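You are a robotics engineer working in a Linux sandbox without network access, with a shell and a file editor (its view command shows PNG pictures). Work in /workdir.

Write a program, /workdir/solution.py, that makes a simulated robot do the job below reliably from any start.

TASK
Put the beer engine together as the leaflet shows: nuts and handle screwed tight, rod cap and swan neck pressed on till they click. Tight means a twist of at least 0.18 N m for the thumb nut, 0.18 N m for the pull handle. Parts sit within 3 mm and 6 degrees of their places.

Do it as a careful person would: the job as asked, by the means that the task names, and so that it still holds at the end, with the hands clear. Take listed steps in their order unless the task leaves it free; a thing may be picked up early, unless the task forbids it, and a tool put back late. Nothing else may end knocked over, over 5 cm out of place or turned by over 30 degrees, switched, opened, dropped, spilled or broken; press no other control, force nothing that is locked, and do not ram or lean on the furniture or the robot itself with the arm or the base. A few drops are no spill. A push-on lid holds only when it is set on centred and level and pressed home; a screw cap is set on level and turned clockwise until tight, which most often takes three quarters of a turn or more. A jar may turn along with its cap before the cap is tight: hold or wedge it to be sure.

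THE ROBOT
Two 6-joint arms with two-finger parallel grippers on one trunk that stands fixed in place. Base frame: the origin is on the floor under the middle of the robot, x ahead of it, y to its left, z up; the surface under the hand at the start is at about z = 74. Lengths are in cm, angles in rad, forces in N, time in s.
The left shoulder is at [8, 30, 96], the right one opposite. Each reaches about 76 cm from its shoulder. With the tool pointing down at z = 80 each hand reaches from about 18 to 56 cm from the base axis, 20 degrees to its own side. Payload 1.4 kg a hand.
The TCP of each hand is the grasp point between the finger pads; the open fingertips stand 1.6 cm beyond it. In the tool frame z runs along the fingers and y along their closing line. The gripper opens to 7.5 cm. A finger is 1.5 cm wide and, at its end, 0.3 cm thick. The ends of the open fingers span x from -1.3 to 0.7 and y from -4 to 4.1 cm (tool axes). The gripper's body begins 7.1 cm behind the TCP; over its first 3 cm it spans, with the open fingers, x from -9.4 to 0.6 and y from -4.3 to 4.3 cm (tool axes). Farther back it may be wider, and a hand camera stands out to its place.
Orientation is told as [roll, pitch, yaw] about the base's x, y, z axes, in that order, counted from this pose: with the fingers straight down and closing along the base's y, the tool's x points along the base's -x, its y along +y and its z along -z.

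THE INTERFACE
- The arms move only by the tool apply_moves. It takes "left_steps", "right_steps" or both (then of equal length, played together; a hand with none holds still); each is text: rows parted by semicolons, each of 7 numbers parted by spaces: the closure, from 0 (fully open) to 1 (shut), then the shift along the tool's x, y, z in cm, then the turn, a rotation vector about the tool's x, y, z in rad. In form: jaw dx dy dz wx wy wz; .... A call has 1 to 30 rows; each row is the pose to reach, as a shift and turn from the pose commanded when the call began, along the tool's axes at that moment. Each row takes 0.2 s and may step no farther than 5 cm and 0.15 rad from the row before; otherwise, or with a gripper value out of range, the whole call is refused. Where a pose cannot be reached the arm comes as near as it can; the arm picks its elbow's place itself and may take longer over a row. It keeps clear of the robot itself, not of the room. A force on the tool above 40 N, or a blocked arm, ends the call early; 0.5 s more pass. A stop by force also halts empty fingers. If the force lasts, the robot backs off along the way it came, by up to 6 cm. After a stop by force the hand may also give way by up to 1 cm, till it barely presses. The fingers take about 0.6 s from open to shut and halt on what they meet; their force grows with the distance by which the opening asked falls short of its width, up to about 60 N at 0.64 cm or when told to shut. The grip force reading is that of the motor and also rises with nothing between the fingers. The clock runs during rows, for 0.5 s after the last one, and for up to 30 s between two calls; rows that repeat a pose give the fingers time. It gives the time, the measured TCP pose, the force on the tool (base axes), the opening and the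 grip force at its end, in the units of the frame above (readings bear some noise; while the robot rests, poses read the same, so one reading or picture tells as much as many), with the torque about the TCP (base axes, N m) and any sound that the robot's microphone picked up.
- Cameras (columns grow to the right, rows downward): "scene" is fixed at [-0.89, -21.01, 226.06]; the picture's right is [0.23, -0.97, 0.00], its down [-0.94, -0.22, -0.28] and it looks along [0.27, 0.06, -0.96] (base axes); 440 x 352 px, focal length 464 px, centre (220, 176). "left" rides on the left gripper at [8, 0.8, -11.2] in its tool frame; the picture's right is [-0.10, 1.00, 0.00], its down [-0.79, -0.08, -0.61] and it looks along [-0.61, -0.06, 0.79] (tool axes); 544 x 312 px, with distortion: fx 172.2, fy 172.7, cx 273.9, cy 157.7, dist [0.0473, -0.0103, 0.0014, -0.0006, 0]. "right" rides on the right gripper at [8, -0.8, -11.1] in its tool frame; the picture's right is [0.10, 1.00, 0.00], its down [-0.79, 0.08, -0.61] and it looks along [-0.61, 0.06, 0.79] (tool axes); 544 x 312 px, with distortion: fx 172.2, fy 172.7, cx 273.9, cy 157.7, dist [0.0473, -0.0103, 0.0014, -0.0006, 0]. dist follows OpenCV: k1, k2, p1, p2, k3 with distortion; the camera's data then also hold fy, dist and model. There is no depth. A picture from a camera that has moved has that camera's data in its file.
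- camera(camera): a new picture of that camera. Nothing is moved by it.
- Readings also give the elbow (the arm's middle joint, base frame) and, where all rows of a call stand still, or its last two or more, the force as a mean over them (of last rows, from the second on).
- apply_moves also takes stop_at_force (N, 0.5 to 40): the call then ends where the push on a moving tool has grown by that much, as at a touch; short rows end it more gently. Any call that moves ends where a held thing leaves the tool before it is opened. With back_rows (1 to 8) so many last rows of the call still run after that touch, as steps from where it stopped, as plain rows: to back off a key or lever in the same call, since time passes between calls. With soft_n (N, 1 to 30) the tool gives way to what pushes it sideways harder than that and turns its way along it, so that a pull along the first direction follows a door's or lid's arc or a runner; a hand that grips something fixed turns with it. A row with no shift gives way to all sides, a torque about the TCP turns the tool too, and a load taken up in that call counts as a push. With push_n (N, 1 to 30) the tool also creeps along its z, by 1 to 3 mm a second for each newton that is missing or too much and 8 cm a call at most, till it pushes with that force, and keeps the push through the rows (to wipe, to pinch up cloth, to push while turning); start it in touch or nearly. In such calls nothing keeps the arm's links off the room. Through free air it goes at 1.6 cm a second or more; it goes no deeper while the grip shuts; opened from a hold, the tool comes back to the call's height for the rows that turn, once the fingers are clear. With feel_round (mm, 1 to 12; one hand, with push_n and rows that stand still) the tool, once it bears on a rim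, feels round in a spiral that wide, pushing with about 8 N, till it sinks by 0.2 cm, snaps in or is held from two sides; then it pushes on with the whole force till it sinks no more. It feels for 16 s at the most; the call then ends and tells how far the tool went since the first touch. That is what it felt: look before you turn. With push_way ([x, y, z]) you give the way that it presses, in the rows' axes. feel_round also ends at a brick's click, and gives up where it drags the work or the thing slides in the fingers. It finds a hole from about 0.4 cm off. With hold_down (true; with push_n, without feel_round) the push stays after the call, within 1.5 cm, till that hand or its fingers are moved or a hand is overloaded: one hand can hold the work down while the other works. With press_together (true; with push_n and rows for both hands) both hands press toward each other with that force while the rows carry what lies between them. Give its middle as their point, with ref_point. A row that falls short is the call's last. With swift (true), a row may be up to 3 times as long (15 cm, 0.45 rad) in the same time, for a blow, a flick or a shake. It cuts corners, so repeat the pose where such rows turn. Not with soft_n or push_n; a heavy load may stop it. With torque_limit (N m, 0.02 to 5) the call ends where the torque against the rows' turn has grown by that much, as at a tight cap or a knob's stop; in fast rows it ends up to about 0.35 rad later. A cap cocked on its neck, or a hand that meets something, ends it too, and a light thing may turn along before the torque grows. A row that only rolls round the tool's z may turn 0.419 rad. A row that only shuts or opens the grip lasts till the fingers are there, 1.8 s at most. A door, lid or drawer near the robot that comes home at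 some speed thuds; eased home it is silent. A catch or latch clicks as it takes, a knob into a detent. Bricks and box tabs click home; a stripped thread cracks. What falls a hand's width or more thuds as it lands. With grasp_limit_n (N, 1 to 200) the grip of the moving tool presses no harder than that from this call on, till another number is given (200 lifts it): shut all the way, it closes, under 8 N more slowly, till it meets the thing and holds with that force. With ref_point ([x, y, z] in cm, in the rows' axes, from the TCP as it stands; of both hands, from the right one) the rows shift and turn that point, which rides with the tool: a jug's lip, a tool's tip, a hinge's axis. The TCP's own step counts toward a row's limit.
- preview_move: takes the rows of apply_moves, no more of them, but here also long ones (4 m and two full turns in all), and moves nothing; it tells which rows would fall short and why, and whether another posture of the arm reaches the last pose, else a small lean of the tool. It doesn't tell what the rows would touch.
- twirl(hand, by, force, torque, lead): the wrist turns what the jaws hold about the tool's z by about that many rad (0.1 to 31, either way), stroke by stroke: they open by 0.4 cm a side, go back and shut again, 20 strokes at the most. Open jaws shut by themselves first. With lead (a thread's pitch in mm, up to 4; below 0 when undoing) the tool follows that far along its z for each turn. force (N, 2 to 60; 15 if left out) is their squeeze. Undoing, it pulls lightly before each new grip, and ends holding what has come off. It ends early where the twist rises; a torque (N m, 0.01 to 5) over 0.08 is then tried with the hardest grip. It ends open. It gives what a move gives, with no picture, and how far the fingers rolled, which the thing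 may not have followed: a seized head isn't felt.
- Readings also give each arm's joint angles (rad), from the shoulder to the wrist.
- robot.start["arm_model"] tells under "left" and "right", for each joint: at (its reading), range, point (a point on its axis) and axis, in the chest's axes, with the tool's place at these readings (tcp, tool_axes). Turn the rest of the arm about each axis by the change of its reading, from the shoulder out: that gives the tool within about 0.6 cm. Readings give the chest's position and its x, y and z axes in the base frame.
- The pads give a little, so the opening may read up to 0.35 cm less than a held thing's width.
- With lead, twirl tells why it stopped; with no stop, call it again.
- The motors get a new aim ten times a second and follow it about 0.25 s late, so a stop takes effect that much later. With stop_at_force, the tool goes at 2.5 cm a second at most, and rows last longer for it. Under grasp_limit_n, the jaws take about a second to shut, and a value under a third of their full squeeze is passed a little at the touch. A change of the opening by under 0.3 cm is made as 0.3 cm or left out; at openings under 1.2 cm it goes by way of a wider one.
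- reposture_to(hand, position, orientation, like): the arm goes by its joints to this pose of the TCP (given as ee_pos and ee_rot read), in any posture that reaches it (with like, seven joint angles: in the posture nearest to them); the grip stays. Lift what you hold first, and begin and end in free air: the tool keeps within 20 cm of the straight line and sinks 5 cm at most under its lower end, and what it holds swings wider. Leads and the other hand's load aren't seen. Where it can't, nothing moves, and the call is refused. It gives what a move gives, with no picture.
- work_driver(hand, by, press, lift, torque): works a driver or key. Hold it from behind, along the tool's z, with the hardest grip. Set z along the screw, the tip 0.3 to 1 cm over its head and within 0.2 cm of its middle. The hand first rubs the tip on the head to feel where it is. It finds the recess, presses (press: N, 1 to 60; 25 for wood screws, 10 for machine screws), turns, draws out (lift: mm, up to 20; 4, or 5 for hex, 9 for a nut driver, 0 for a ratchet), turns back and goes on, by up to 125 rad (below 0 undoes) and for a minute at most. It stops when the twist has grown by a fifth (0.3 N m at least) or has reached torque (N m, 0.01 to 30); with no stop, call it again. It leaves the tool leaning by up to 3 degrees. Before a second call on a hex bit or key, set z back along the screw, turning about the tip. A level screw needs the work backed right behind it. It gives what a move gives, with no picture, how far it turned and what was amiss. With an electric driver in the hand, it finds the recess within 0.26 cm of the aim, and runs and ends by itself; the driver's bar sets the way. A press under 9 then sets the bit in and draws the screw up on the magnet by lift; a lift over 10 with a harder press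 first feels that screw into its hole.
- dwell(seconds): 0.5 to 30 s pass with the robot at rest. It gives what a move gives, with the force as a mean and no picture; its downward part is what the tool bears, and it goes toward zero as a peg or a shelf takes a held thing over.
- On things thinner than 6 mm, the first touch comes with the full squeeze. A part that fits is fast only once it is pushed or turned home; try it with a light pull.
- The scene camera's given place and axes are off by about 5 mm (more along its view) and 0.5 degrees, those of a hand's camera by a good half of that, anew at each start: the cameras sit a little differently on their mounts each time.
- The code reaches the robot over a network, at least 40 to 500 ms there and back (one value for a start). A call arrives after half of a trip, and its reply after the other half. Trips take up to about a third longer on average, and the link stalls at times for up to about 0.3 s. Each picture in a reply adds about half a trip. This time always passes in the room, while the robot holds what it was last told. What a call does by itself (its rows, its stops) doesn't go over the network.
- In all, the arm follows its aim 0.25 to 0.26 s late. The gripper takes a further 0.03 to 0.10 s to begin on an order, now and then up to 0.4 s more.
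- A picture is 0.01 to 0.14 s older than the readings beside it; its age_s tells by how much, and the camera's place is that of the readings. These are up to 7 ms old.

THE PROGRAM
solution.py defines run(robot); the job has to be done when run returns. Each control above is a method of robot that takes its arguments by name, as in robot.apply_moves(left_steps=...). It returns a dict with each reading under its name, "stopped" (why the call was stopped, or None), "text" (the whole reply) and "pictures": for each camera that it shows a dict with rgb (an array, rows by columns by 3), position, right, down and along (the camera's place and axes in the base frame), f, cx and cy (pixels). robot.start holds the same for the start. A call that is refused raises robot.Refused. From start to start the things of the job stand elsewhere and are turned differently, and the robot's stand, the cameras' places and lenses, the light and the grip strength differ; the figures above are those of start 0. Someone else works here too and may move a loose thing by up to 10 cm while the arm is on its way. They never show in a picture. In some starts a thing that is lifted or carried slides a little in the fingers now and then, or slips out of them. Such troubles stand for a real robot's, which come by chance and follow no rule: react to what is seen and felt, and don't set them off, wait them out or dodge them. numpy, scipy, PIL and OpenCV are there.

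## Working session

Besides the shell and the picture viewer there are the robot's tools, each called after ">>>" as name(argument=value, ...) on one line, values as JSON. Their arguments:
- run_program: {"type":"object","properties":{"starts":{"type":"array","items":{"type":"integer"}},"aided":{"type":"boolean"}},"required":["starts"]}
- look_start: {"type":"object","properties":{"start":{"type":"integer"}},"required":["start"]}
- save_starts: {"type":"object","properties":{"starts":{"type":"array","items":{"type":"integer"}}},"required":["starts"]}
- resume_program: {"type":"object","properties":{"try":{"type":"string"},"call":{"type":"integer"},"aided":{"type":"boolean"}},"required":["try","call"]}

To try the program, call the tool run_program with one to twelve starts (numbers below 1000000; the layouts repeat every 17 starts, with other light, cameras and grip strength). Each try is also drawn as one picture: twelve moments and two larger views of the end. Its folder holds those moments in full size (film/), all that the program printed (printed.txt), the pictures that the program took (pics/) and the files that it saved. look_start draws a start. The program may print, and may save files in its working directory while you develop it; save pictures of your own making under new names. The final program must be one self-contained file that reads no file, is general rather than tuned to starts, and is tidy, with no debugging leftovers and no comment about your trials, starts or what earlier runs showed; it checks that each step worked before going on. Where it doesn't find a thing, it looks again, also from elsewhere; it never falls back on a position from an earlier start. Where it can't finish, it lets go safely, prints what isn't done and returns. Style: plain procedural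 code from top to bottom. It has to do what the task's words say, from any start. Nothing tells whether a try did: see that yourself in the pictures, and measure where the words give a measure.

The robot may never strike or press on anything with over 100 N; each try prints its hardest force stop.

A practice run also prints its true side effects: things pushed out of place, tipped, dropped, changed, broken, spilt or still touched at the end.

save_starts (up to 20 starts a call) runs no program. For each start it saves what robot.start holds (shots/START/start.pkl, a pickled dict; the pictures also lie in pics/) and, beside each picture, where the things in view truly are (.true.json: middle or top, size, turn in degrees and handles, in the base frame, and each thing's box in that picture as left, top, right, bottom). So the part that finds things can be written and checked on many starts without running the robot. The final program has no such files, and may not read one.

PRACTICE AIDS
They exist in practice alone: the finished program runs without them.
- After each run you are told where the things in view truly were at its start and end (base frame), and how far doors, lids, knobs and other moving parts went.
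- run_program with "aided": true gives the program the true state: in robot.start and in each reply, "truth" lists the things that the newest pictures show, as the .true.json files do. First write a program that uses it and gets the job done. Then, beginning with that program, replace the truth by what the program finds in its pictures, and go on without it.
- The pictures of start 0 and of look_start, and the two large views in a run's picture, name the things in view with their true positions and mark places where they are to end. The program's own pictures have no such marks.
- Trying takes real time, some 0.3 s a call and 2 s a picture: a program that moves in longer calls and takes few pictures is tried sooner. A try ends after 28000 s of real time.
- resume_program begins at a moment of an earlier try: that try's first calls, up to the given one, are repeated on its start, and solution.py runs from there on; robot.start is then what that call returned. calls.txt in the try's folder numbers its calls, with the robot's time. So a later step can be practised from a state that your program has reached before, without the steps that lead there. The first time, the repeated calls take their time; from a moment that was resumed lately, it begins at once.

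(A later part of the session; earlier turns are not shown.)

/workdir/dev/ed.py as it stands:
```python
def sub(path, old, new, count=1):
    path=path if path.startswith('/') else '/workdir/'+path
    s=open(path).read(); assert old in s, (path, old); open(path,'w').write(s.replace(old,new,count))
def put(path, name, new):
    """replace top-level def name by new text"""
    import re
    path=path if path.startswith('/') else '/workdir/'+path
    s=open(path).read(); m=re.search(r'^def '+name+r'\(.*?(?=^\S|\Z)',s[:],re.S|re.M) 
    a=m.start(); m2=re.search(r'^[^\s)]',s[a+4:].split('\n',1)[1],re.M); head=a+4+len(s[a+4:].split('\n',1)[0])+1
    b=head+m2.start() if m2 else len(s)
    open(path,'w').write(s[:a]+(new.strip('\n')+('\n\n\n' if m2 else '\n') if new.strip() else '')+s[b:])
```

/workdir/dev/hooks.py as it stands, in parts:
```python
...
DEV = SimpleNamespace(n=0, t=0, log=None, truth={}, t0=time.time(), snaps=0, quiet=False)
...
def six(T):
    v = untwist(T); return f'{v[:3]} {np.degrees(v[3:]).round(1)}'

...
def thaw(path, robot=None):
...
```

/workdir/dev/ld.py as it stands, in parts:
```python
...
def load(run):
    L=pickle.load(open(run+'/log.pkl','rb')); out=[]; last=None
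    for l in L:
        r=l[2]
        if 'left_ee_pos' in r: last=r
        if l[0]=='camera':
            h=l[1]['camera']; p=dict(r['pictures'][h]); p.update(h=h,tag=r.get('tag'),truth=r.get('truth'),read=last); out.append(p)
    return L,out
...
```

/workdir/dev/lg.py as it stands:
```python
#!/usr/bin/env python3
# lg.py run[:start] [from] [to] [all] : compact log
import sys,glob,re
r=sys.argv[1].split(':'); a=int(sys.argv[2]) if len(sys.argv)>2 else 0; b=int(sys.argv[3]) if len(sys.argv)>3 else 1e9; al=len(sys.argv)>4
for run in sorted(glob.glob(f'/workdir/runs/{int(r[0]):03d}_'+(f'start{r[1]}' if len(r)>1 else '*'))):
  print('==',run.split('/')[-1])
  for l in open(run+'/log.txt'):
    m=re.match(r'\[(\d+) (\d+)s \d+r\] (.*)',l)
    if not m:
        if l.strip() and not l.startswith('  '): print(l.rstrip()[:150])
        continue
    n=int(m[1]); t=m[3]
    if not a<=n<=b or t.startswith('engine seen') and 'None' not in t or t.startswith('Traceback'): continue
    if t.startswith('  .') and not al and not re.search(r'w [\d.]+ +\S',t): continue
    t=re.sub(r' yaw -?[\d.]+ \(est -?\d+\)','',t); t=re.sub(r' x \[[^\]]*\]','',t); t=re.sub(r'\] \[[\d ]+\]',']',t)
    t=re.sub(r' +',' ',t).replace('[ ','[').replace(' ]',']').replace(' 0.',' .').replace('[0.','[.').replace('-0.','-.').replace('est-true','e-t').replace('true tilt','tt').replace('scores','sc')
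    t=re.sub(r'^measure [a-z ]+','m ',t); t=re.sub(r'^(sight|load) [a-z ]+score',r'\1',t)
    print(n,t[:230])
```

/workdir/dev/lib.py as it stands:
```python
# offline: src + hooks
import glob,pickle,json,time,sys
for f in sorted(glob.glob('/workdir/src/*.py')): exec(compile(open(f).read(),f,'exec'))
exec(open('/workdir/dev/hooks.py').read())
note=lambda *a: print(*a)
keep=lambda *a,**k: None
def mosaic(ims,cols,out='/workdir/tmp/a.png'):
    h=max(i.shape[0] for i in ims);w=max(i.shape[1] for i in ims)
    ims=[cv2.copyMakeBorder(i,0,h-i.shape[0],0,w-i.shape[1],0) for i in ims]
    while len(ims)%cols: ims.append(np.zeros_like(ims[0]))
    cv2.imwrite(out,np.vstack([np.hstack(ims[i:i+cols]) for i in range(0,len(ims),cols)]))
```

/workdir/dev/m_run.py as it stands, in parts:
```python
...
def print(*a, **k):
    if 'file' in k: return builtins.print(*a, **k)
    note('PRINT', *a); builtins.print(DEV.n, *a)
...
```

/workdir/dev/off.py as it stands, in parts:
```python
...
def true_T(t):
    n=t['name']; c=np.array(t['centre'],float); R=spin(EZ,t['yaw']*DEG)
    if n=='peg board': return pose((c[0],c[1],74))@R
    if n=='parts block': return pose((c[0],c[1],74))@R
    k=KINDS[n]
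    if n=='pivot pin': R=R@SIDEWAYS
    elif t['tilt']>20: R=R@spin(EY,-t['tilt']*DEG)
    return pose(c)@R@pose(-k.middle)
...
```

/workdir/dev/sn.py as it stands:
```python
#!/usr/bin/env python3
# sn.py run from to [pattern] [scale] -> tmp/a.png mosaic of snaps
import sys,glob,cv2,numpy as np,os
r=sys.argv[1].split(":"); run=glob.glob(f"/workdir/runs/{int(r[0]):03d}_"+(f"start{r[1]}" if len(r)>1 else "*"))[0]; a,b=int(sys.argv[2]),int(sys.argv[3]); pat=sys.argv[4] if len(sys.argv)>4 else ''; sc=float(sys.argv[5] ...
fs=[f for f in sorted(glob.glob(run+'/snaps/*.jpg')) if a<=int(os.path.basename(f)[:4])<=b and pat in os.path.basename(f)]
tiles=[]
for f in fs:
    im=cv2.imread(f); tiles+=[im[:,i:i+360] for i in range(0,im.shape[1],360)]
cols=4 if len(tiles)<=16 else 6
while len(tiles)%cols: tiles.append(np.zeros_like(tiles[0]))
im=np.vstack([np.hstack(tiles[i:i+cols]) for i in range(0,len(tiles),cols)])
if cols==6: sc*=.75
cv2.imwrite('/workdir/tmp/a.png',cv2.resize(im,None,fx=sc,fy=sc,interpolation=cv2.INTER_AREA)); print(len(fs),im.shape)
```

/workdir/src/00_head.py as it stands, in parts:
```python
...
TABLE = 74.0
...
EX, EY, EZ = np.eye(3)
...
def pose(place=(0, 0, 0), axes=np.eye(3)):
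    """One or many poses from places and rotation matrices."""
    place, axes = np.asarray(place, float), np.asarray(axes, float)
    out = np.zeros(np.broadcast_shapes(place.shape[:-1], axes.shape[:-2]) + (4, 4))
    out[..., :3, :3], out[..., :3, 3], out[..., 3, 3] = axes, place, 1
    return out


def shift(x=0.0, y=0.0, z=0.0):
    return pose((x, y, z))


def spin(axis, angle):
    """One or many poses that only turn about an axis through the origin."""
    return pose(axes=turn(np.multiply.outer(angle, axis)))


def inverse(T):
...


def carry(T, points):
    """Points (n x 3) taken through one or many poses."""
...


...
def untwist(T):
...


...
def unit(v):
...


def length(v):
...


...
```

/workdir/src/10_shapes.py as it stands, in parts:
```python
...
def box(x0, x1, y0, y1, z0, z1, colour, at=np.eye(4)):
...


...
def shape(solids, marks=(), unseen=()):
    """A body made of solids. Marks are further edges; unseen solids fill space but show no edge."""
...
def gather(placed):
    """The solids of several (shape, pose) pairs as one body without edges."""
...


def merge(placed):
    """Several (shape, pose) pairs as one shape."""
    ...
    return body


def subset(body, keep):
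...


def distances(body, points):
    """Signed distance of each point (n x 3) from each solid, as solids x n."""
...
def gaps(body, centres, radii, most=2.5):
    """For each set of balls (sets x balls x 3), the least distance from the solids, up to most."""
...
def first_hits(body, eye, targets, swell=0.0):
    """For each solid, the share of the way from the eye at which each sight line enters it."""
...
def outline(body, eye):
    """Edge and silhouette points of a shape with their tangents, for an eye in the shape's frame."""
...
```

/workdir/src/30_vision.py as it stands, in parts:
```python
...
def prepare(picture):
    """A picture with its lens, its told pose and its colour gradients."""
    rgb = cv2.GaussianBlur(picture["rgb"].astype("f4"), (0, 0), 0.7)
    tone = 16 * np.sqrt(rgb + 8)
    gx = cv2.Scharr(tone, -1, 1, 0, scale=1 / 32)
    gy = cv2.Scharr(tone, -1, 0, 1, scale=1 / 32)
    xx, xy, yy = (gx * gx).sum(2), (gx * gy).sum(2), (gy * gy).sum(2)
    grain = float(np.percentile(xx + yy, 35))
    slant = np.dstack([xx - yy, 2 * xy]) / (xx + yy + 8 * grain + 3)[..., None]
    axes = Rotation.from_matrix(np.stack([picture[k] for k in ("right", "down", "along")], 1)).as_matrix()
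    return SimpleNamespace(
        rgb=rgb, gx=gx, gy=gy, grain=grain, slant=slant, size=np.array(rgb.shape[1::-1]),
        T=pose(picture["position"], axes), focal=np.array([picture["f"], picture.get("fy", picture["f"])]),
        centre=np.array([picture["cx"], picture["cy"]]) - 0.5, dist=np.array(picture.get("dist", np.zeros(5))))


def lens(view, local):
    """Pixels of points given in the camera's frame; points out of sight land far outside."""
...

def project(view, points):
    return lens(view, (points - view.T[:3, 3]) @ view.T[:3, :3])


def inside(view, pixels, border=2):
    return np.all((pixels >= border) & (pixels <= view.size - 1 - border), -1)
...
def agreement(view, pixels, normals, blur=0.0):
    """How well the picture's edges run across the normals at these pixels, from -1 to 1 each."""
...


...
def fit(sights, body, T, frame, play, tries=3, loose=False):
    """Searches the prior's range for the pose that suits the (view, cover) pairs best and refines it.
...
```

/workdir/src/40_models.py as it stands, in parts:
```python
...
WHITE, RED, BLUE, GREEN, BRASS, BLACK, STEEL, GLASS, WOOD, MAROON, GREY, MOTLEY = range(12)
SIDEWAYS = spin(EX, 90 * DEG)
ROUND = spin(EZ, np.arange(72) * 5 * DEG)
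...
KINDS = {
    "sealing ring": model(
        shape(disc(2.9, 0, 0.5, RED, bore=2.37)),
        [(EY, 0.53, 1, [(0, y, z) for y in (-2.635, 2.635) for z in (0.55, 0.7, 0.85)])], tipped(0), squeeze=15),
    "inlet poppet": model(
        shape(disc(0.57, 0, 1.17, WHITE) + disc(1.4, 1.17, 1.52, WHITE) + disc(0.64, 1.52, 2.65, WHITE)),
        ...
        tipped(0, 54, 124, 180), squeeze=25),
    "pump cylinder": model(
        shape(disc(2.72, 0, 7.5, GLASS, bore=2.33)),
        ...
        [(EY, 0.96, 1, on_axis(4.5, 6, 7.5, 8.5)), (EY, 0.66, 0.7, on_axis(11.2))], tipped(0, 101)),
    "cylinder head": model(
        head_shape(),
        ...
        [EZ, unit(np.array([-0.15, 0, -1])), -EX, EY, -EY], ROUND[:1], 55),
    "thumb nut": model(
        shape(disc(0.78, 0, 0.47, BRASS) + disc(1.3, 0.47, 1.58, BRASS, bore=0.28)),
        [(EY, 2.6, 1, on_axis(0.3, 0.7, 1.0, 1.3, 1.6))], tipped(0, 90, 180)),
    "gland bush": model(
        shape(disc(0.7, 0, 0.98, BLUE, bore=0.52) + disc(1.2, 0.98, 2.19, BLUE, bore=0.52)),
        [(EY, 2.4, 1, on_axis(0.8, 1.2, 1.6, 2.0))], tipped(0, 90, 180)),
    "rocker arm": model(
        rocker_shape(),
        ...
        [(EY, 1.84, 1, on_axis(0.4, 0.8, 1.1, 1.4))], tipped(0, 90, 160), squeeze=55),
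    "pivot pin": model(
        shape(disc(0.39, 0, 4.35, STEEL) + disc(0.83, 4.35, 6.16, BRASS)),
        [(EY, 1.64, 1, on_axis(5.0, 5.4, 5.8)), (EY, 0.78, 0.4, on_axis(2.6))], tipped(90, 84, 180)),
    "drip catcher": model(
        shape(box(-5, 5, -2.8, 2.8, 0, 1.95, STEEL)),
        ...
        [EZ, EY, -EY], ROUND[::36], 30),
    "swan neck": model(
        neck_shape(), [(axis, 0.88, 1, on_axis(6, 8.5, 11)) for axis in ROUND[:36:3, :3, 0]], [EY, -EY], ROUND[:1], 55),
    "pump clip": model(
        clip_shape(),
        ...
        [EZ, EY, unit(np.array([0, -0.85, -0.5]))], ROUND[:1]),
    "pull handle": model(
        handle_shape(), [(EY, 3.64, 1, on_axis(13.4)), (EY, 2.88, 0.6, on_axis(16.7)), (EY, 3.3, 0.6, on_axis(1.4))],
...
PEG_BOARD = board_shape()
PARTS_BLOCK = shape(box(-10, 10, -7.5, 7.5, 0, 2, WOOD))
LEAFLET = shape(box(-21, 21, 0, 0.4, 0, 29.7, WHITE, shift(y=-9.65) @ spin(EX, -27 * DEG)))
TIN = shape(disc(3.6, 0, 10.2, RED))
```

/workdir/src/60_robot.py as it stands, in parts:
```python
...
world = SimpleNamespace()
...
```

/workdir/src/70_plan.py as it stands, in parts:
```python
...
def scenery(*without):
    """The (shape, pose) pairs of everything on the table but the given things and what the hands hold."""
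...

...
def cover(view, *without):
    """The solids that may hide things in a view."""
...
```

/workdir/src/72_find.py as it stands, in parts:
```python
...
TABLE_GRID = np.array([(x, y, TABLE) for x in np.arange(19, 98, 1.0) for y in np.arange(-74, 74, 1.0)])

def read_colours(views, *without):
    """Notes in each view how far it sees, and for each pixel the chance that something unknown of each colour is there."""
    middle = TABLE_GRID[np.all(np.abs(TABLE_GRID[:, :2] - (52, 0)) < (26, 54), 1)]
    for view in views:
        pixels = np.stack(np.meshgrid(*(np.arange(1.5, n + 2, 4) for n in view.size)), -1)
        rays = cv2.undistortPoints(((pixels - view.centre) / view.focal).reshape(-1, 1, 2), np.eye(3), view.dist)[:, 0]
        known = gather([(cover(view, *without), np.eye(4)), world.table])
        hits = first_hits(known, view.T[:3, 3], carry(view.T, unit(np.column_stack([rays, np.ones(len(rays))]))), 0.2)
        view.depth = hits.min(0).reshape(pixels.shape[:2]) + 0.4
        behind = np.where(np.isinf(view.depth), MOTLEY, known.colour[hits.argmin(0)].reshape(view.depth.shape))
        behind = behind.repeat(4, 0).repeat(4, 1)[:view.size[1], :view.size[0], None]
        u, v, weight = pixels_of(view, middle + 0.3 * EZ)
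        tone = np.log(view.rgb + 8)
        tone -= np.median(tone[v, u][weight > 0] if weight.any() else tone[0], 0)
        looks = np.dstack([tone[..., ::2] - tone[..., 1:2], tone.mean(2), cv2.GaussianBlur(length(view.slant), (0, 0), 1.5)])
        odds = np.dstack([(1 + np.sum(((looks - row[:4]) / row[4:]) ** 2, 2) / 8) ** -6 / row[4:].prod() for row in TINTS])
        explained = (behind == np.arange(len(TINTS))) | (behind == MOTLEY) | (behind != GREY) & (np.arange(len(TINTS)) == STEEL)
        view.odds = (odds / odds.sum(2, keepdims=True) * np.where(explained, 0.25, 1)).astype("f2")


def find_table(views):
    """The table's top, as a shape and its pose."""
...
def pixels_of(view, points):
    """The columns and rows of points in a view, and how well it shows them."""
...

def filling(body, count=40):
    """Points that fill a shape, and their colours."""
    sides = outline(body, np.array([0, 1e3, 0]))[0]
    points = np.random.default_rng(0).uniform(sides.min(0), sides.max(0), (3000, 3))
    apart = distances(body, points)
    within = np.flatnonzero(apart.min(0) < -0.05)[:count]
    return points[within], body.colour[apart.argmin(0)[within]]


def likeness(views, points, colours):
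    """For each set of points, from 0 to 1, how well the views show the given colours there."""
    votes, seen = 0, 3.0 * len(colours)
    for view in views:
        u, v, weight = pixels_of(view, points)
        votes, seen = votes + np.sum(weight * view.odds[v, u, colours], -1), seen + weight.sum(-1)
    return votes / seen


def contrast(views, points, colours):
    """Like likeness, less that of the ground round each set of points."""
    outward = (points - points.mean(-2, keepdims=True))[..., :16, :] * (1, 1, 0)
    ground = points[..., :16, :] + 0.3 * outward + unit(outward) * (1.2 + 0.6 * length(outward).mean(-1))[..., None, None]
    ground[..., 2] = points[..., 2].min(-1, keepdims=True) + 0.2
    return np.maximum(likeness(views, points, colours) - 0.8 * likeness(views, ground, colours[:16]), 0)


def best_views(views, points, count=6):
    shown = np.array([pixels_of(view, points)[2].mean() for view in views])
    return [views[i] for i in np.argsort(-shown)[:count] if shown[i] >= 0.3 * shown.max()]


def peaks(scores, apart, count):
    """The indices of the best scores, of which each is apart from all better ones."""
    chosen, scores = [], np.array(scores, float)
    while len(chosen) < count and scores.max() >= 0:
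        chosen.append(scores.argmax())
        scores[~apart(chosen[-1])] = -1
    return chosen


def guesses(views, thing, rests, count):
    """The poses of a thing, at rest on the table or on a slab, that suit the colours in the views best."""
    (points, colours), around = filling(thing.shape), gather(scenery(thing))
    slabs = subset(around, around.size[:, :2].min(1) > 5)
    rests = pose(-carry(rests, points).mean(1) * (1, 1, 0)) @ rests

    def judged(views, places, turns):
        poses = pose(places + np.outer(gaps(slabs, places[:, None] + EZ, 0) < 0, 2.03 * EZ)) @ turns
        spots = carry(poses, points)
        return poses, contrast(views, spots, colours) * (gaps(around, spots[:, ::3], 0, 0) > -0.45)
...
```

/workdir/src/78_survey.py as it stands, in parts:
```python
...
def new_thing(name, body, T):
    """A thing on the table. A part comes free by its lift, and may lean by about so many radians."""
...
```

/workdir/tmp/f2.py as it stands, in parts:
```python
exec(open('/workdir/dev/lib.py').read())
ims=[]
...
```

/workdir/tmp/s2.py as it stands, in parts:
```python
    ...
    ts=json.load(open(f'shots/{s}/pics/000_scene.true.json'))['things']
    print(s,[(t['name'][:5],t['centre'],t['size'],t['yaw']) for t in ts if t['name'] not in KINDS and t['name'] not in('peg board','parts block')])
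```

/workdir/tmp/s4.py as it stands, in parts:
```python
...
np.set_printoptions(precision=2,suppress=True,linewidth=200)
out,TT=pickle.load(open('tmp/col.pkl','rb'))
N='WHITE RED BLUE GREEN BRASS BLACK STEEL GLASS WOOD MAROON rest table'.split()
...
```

```bash
cd /workdir; python3 - <<'E'
exec(open('/workdir/dev/ed.py').read())
F='src/72_find.py'
V='src/30_vision.py'
sub(V,'''focal=np.array([picture["f"], picture.get("fy", picture["f"])]),''','''focal=np.float32([picture["f"], picture.get("fy", picture["f"])]),''')
sub(V,'''centre=np.array([picture["cx"], picture["cy"]]) - 0.5, dist=np.array(picture.get("dist", np.zeros(5))))''','''centre=np.float32([picture["cx"], picture["cy"]]) - 0.5, dist=np.float32(picture.get("dist", np.zeros(5))))''')
put(V,'project','''
def project(view, points):
    camera = view.T.astype(points.dtype)
    return lens(view, (points - camera[:3, 3]) @ camera[:3, :3])
''')
s=open(F).read(); s=s[:s.index('def filling')]
s+='''def likeness(views, points, colours):
    """For each set of points, from 0 to 1, how well the views show the given colours there."""
    votes, seen = 0, 3.0 * len(colours)
    for view in views:
        u, v, weight = pixels_of(view, points)
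        votes, seen = votes + np.sum(weight * view.odds[v, u, colours], -1), seen + weight.sum(-1)
    return votes / seen


def sketch(body):
    """Points that fill a shape, their colours, and for each direction some of the edges that show from there."""
    sides = outline(body, np.array([0, 1e3, 0]))[0]
    points = np.random.default_rng(0).uniform(sides.min(0), sides.max(0), (4000, 3))
    apart, aspects = distances(body, points), []
    within = np.flatnonzero(apart.min(0) < -0.05)[:32]
    for eye in 80 * DIRECTIONS:
        places, tangents, real = outline(body, eye)
        shown = np.flatnonzero(real & (first_hits(body, eye, places, -0.02).min(0) > 0.9996))
        aspects.append(np.vstack([(places + along * tangents)[shown[np.arange(48) * len(shown) // 48]] for along in (0, 0.1)]))
    return SimpleNamespace(points=points[within], colours=body.colour[apart.argmin(0)[within]], aspects=np.float32(aspects))


def appeal(views, drawn, poses, blur):
    """For each pose of a sketch, how its colours stand out from the ground round it, and how well its edges fit."""
    poses = poses.astype("f4")
    spots = carry(poses, drawn.points.astype("f4"))
    outward = (spots - spots.mean(1, keepdims=True))[:, :16] * np.float32([1, 1, 0])
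    ground = spots[:, :16] + 0.3 * outward + unit(outward) * (1.2 + 0.6 * length(outward).mean(1))[:, None, None]
    ground[..., 2] = spots[..., 2].min(1, keepdims=True) + 0.2
    shown = np.array([pixels_of(view, spots[:, :4])[2].mean(1) for view in views])
    shown *= shown >= np.sort(shown, 0)[-7:][0]
    sums = np.zeros((2, len(poses)))
    for view, weights in zip(views, shown):
        i = np.flatnonzero(weights)
        sums[0, i] += weights[i] * (likeness([view], spots[i], drawn.colours) - 0.7 * likeness([view], ground[i], drawn.colours[:16]))
        if blur and len(i):
            facing = np.argmax(carry(inverse(poses[i]), [view.T[:3, 3]])[:, 0] @ DIRECTIONS.T, 1)
            points = carry(poses[i], drawn.aspects[facing])
            pixels, further = np.split(project(view, points), 2, 1)
            fitting = agreement(view, pixels, unit(further - pixels)[..., ::-1] * np.float32([1, -1]), blur)
            sums[1, i] += weights[i] * np.mean(fitting * (pixels_of(view, points[:, :48])[2] > 0), 1)
    return np.maximum(sums / (shown.sum(0) + 3), 0)


def peaks(scores, marks, apart, count):
    """The indices of the best scores, of which each has its marks apart from those of all better ones."""
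    chosen, left = [], np.argsort(-scores)[:3000]
    while len(chosen) < count and len(left):
        chosen.append(left[0])
        left = left[length(marks[left] - marks[left[0]]).max(1) > apart]
    return chosen


def guesses(views, thing, rests):
    """The poses of a thing, at rest on the table or on a slab, that suit the views best."""
    drawn, around, chance = sketch(thing.shape), gather(scenery(thing)), np.random.default_rng(0)
    slabs = subset(around, around.size[:, :2].min(1) > 5)
    rests = pose(-carry(rests, drawn.points).mean(1) * (1, 1, 0)) @ rests
    size = drawn.points.std(0).max()
    probes = [(0, 0, 0), (0, 0, 3), (0 if thing.kind and len(thing.kind.spins) > 2 else 3, 0, 0)]
    places, yaws, resting = TABLE_GRID, chance.uniform(0, 7, len(TABLE_GRID)), np.zeros(len(TABLE_GRID), int)
    for blur, count, reach, swing in ((0, 150, 0.5, 9), (2.5, 150, 0.4, 0.9), (2, 100, 0.4, 0.5), (1.5, 50, 0.25, 0.25),
                                      (1, 20, 0.12, 0.1), (0.7, 6, 0, 0)):
        poses = pose(places + np.outer(gaps(slabs, places[:, None] + EZ, 0) < 0, 2.03 * EZ)) @ spin(EZ, yaws) @ rests[resting]
        colour, edges = appeal(views, drawn, poses, blur)
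        buried = gaps(around, carry(poses, drawn.points[:10]).reshape(-1, 1, 3), 0, 0.1).reshape(-1, 10) < 0.05
        merit = colour ** 0.7 * (edges + 0.03) * np.where(resting, 0.8, 1) * (0.5 - buried.mean(1))
        best = peaks(merit, carry(poses, probes) if blur else places[:, None], 0.9 + 0.15 * size, count)
        parents = np.resize(best, 1500 + 20 * count)
        new = np.arange(len(parents)) >= len(best)
        places = places[parents] + chance.normal(0, reach * (0.7 + 0.2 * size), (len(new), 3)) * np.outer(new, (1, 1, 0))
        yaws = yaws[parents] + new * chance.normal(0, swing / max(size, 1), len(new))
        resting = np.where(new & (chance.random(len(new)) < (0.1 if blur else 0.6)), chance.integers(len(rests), size=len(new)),
                           resting[parents])
    return poses[best]


def examine(views, thing, poses, play):
    """Fits a thing near each of the poses, best first. The merit tells how well edges and colours bear a fit out."""
    drawn, fits = sketch(thing.shape), []
    for T in poses:
        points = carry(T, drawn.points)
        near = sorted(views, key=lambda view: -pixels_of(view, points)[2].mean())[:6]
        found = fit([(view, cover(view, thing)) for view in near], thing.shape, T, pose(points.mean(0)), play, 3)
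        found.colour = appeal(near, drawn, found.T[None], 0)[0, 0]
        found.merit = found.score * np.sqrt(found.colour)
        fits.append(found)
    return sorted(fits, key=lambda found: -found.merit)
'''
s=s.replace("\n\n\ndef read_colours","\nDIRECTIONS = unit(np.array([p for p in np.ndindex(6, 6, 6) if {0, 5} & set(p)]) - 2.5)\n\n\ndef read_colours")
open(F,'w').write(s)
E
cat > tmp/f1.py <<'E'
exec(open('/workdir/dev/lib.py').read())
out,TT=pickle.load(open('tmp/col.pkl','rb'))
HELD={'peg board':[('sealing ring',shift(-6.5,0,2.78)),('pull handle',shift(7.5,2,2)),('pivot pin',shift(1.5,1.88,2.8)@SIDEWAYS)],'parts block':[]}
for f in sorted(TT):
    if f.split('start')[1].split('/')[0] not in sys.argv[1].split(','): continue
    d=thaw(f); views=d['views']; world.things=[]
    for v in views: v.focal,v.centre,v.dist=np.float32(v.focal),np.float32(v.centre),np.float32(v.dist)
    tt=[(n,T) for n,T in TT[f] if not np.isnan(T).any()]+[(k,true_T(t)) for k,v in DEV.truth.items() if 'leaf' in k or 'tin' in k for t in v]
    D=dict(tt); print('neck in block',six(inverse(D['parts block'])@D['swan neck']),*[six(inverse(D['peg board']@T)@D[n]) for n,T in HELD['peg board']])
    HELD['parts block']=[('swan neck',inverse(D['parts block'])@D['swan neck'])]
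    world.table=shape([], unseen=box(17,100,-76,76,-2,0,GREY)),shift(z=TABLE); read_colours(views); world.table=find_table(views); read_colours(views); b=world.table[0]; print(f,b.T[0,:2,3]-b.size[0,:2],b.T[0,:2,3]+b.size[0,:2])
    for name,body in [('parts block',PARTS_BLOCK),('peg board',PEG_BOARD),('leaflet',LEAFLET),('brass polish tin',TIN)]+[(n,KINDS[n].shape) for n in ('cylinder head','drip catcher','pump clip','piston','thumb nut','thumb nut','gland bush','rod cap','inlet poppet','rocker arm','pump cylinder')]:
        t0=time.time(); th=new_thing(name,merge([(body,np.eye(4))]+[(KINDS[n].shape,T) for n,T in HELD.get(name,[])]),np.eye(4))
        G=guesses(views,th,th.kind.rests if th.kind else np.eye(4)[None]); t1=time.time()
        F=examine(views,th,G,(.3,.3,.1,0,0,.08) if th.kind else (.7,.7,.1,0,0,.04))
        def err(T):
            c=th.kind.middle if th.kind else np.zeros(3)
            e=[(length(carry(T,[c])-carry(U,[c]))[0],np.degrees(length(untwist(inverse(U)@T@(th.kind.spins if th.kind else ROUND if 'tin' in name else ROUND[:1]))[:,3:]).min())) for n,U in tt if n==name]
            return min(e) if e else (9,9)
        print(name.split()[-1],f'{t1-t0:.0f}+{time.time()-t1:.0f}s',' | '.join(f'{x.score:.2f} {x.colour:.2f} e{err(x.T)[0]:.1f} {err(x.T)[1]:.0f}' for x in F[:3]).replace('0.','.'))
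        th.T=F[0].T; world.things.append(th)
        if name=='brass polish tin':
            for t in world.things[-2:]: t.shape=copy.copy(t.shape); t.shape.colour=t.shape.colour*0+MOTLEY
            read_colours(views)
        if name=='inlet poppet': read_colours(views)
E
(OMP_NUM_THREADS=1 python3 tmp/f1.py 0 > tmp/o1 2>&1 &  OMP_NUM_THREADS=1 python3 tmp/f1.py 8 > tmp/o2 2>&1; wait); cat tmp/o1 tmp/o2
```

```text
neck in block [6.2  4.13 0.34] [ 0.   0.  -0.1] [-0.07 -0.    0.01] [ 0.   0.  -0.4] [ 0.02 -0.16  0.25] [ 0.   0.  -0.4] [0.03 0.1  0.11] [ 0.  -0.2 -0. ]
runs/038_start0/ck/0048_survey.pkl [ 21.   -75.24] [96. 52.]
block 4+3s .51 .34 e.1 0 | .51 .33 e.1 0 | .50 .33 e.0 0
board 4+4s .38 .25 e.1 0 | .39 .24 e.2 0 | .39 .25 e.1 0
leaflet 3+3s .53 .07 e9.0 9 | .53 .07 e9.0 9 | .31 .20 e9.0 9
tin 4+1s .46 .11 e9.0 9 | .46 .10 e9.0 9 | .47 .10 e9.0 9
head 2+2s .46 .19 e.0 0 | .46 .19 e.0 0 | .38 .16 e3.0 180
catcher 2+2s .46 .23 e.1 0 | .47 .22 e.0 0 | .47 .19 e.0 0
clip 3+2s .33 .27 e.0 0 | .31 .27 e.1 2 | .16 .21 e48.8 25
piston 2+2s .47 .28 e.0 1 | .48 .28 e.0 2 | .47 .28 e.0 0
nut 3+1s .57 .42 e.0 0 | .56 .41 e.0 1 | .39 .42 e.4 180
nut 3+1s .56 .41 e.0 1 | .35 .40 e.3 180 | .35 .39 e.4 90
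bush 3+1s .31 .34 e.0 1 | .32 .33 e.7 90 | .30 .32 e.6 90
cap 2+0s .45 .26 e.0 90 | .43 .27 e.3 160 | .42 .26 e.4 160
poppet 3+1s .50 .34 e.0 1 | .48 .35 e.0 180 | .37 .34 e.1 124
arm 4+4s .29 .21 e.1 0 | .27 .20 e.7 0 | .15 .23 e38.6 109
cylinder 5+2s .15 .24 e.2 2 | .14 .22 e.5 2 | .09 .20 e1.6 90
neck in block [6.13 3.86 0.2 ] [ 0.   0.  -0.7] [ 0.02 -0.02  0.05] [ 0.   0.  -0.2] [0.07 0.12 0.25] [ 0.   0.  -0.2] [ 0.13  0.07 -0.  ] [ 0.  -1.1 -0. ]
runs/038_start8/ck/0048_survey.pkl [ 26.   -50.22] [99. 74.]
block 3+4s .47 .33 e.1 0 | .46 .34 e.0 0 | .46 .33 e.0 0
board 4+5s .34 .27 e.1 0 | .34 .27 e.1 0 | .34 .27 e.1 0
leaflet 3+3s .66 .06 e9.0 9 | .30 .19 e9.0 9 | .28 .19 e9.0 9
tin 3+1s .39 .09 e.5 0 | .39 .08 e.6 1 | .38 .09 e.3 1
head 3+2s .45 .30 e.0 0 | .45 .30 e.0 0 | .45 .30 e.0 0
catcher 4+2s .31 .24 e.0 0 | .31 .25 e.1 1 | .31 .25 e.0 0
clip 3+2s .32 .14 e.0 2 | .32 .14 e.0 0 | .32 .14 e.1 3
piston 2+3s .30 .20 e.3 1 | .27 .21 e.0 0 | .28 .14 e.0 2
nut 5+1s .43 .25 e.0 0 | .36 .28 e.0 0 | .24 .29 e.5 90
nut 3+1s .37 .29 e.0 1 | .36 .28 e.1 1 | .24 .29 e.5 90
bush 3+1s .39 .44 e.0 0 | .21 .44 e.4 90 | .20 .41 e.2 90
cap 2+1s .31 .24 e.2 90 | .31 .24 e.4 160 | .31 .22 e.4 90
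poppet 3+1s .28 .29 e.1 2 | .27 .28 e.1 180 | .23 .25 e.4 54
arm 3+2s .26 .19 e.1 0 | .20 .13 e6.8 90 | .17 .14 e97.9 91
cylinder 6+3s .18 .28 e.2 0 | .17 .25 e.5 2 | .16 .25 e.0 2
```

```bash
cd /workdir; for s in 0 1 3 5 6 8 13 16; do python3 dev/lg.py 38:$s 60 125 | grep -E "^==|PLAN sealing|SEATED sealing|CHECK sealing|INHAND sealing" | cut -c1-170; done; python3 dev/sn.py 38:13 60 110 ring
```

```text
== 038_start0
62 PLAN sealing ring right score .34 final True width .53 tilt 52 az -52 G [-.95 2.63 1.51]
77 INHAND sealing ring [-.18 -.02 -.14] [.7 .4 -.9]
86 SEATED sealing ring -.01 [.14 -.23 3.59] z[6.9 -6.7] yaw30.3
91 CHECK sealing ring [. .02 2.93] z[-10.2 -12.3] yaw-1.1 sc [.42 .62] e-t [.19 -.15 -.13] tt 16 z [76.1, 78.5]
== 038_start1
61 PLAN sealing ring left score .16 final True width .53 tilt 51 az -98 G [-.95 -2.63 1.51]
77 INHAND sealing ring [.14 -.03 -.] [-.3 .7 .7]
87 SEATED sealing ring -.09 [-.06 .17 3.51] z[-4.4 9.8] yaw5.6
92 CHECK sealing ring [. -.08 2.07] z[-.1 .3] yaw0.0 sc [.63 .48] e-t [.11 .28 -.08] tt 0 z [76.2, 76.7]
== 038_start3
61 PLAN sealing ring left score .27 final True width .53 tilt 52 az -57 G [-.95 2.63 1.51]
78 INHAND sealing ring [.06 .03 -.09] [-.2 1.7 .2]
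85 SEATED sealing ring -.14 [.05 -.18 3.46] z[1.8 -9.3] yaw24.5
90 CHECK sealing ring [-.01 .07 2.1] z[-.5 -.1] yaw-.0 sc [.59 .53] e-t [.3 .25 -.05] tt 0 z [76.2, 76.7]
== 038_start5
61 PLAN sealing ring right score .15 final True width .53 tilt 60 az -20 G [-.95 2.63 1.51]
77 INHAND sealing ring [.21 -.01 -.04] [.4 .4 -.2]
88 SEATED sealing ring -.15 [-.11 -.29 3.45] z[-2.8 -9.9] yaw69.8
93 CHECK sealing ring [. -.02 2.06] z[.1 -.2] yaw-.0 sc [.37 .43] e-t [.4 .4 -.09] tt 0 z [76.2, 76.7]
== 038_start6
62 PLAN sealing ring left score .37 final True width .53 tilt 51 az -62 G [-.95 2.63 1.51]
78 INHAND sealing ring [.04 -.04 -.23] [.7 -.5 -.2]
88 SEATED sealing ring -.14 [.14 -.15 3.46] z[3.2 -9.1] yaw20.0
93 CHECK sealing ring [.05 . 3.01] z[15.5 -10.4] yaw1.5 sc [.43 .64] e-t [.27 .12 -.16] tt 19 z [75.8, 79.0]
== 038_start8
61 PLAN sealing ring right score .02 final False width .53 tilt 50 az 74 G [-.95 2.63 1.51]
78 PLAN sealing ring left score .16 final True width .53 tilt 43 az -64 G [-.82 2.63 1.67]
94 INHAND sealing ring [.19 .01 -.18] [.7 -.4 -.3]
104 SEATED sealing ring -.3 [.04 -.23 3.3] z[1.3 -9.7] yaw24.9
109 CHECK sealing ring [.02 .06 2.84] z[4.4 -13.9] yaw0.5 sc [.53 .52] e-t [.12 -.22 -.11] tt 16 z [76.0, 78.5]
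== 038_start13
61 PLAN sealing ring left score .36 final True width .53 tilt 53 az -93 G [-.95 -2.63 1.51]
77 INHAND sealing ring [-.11 -.02 -.07] [-.5 -.5 1.]
84 SEATED sealing ring -.05 [-.03 .16 3.55] z[-3.3 9.] yaw5.4
89 CHECK sealing ring [.01 -.01 2.7] z[-7.9 8.] yaw0.6 sc [.56 .58] e-t [.24 -.06 -.15] tt 12 z [76.0, 78.2]
== 038_start16
61 PLAN sealing ring right score .25 final True width .53 tilt 57 az -45 G [-.95 2.63 1.51]
76 INHAND sealing ring [.08 -.01 .11] [.1 .5 -.1]
87 SEATED sealing ring -.2 [.01 -.33 3.4] z[.3 -9.7] yaw44.4
92 CHECK sealing ring [.03 .06 2.71] z[-11.2 -1.3] yaw-.1 sc [.33 .49] e-t [.25 -.4 -.25] tt 15 z [76.1, 78.3]
9 (1440, 1440, 3)
```

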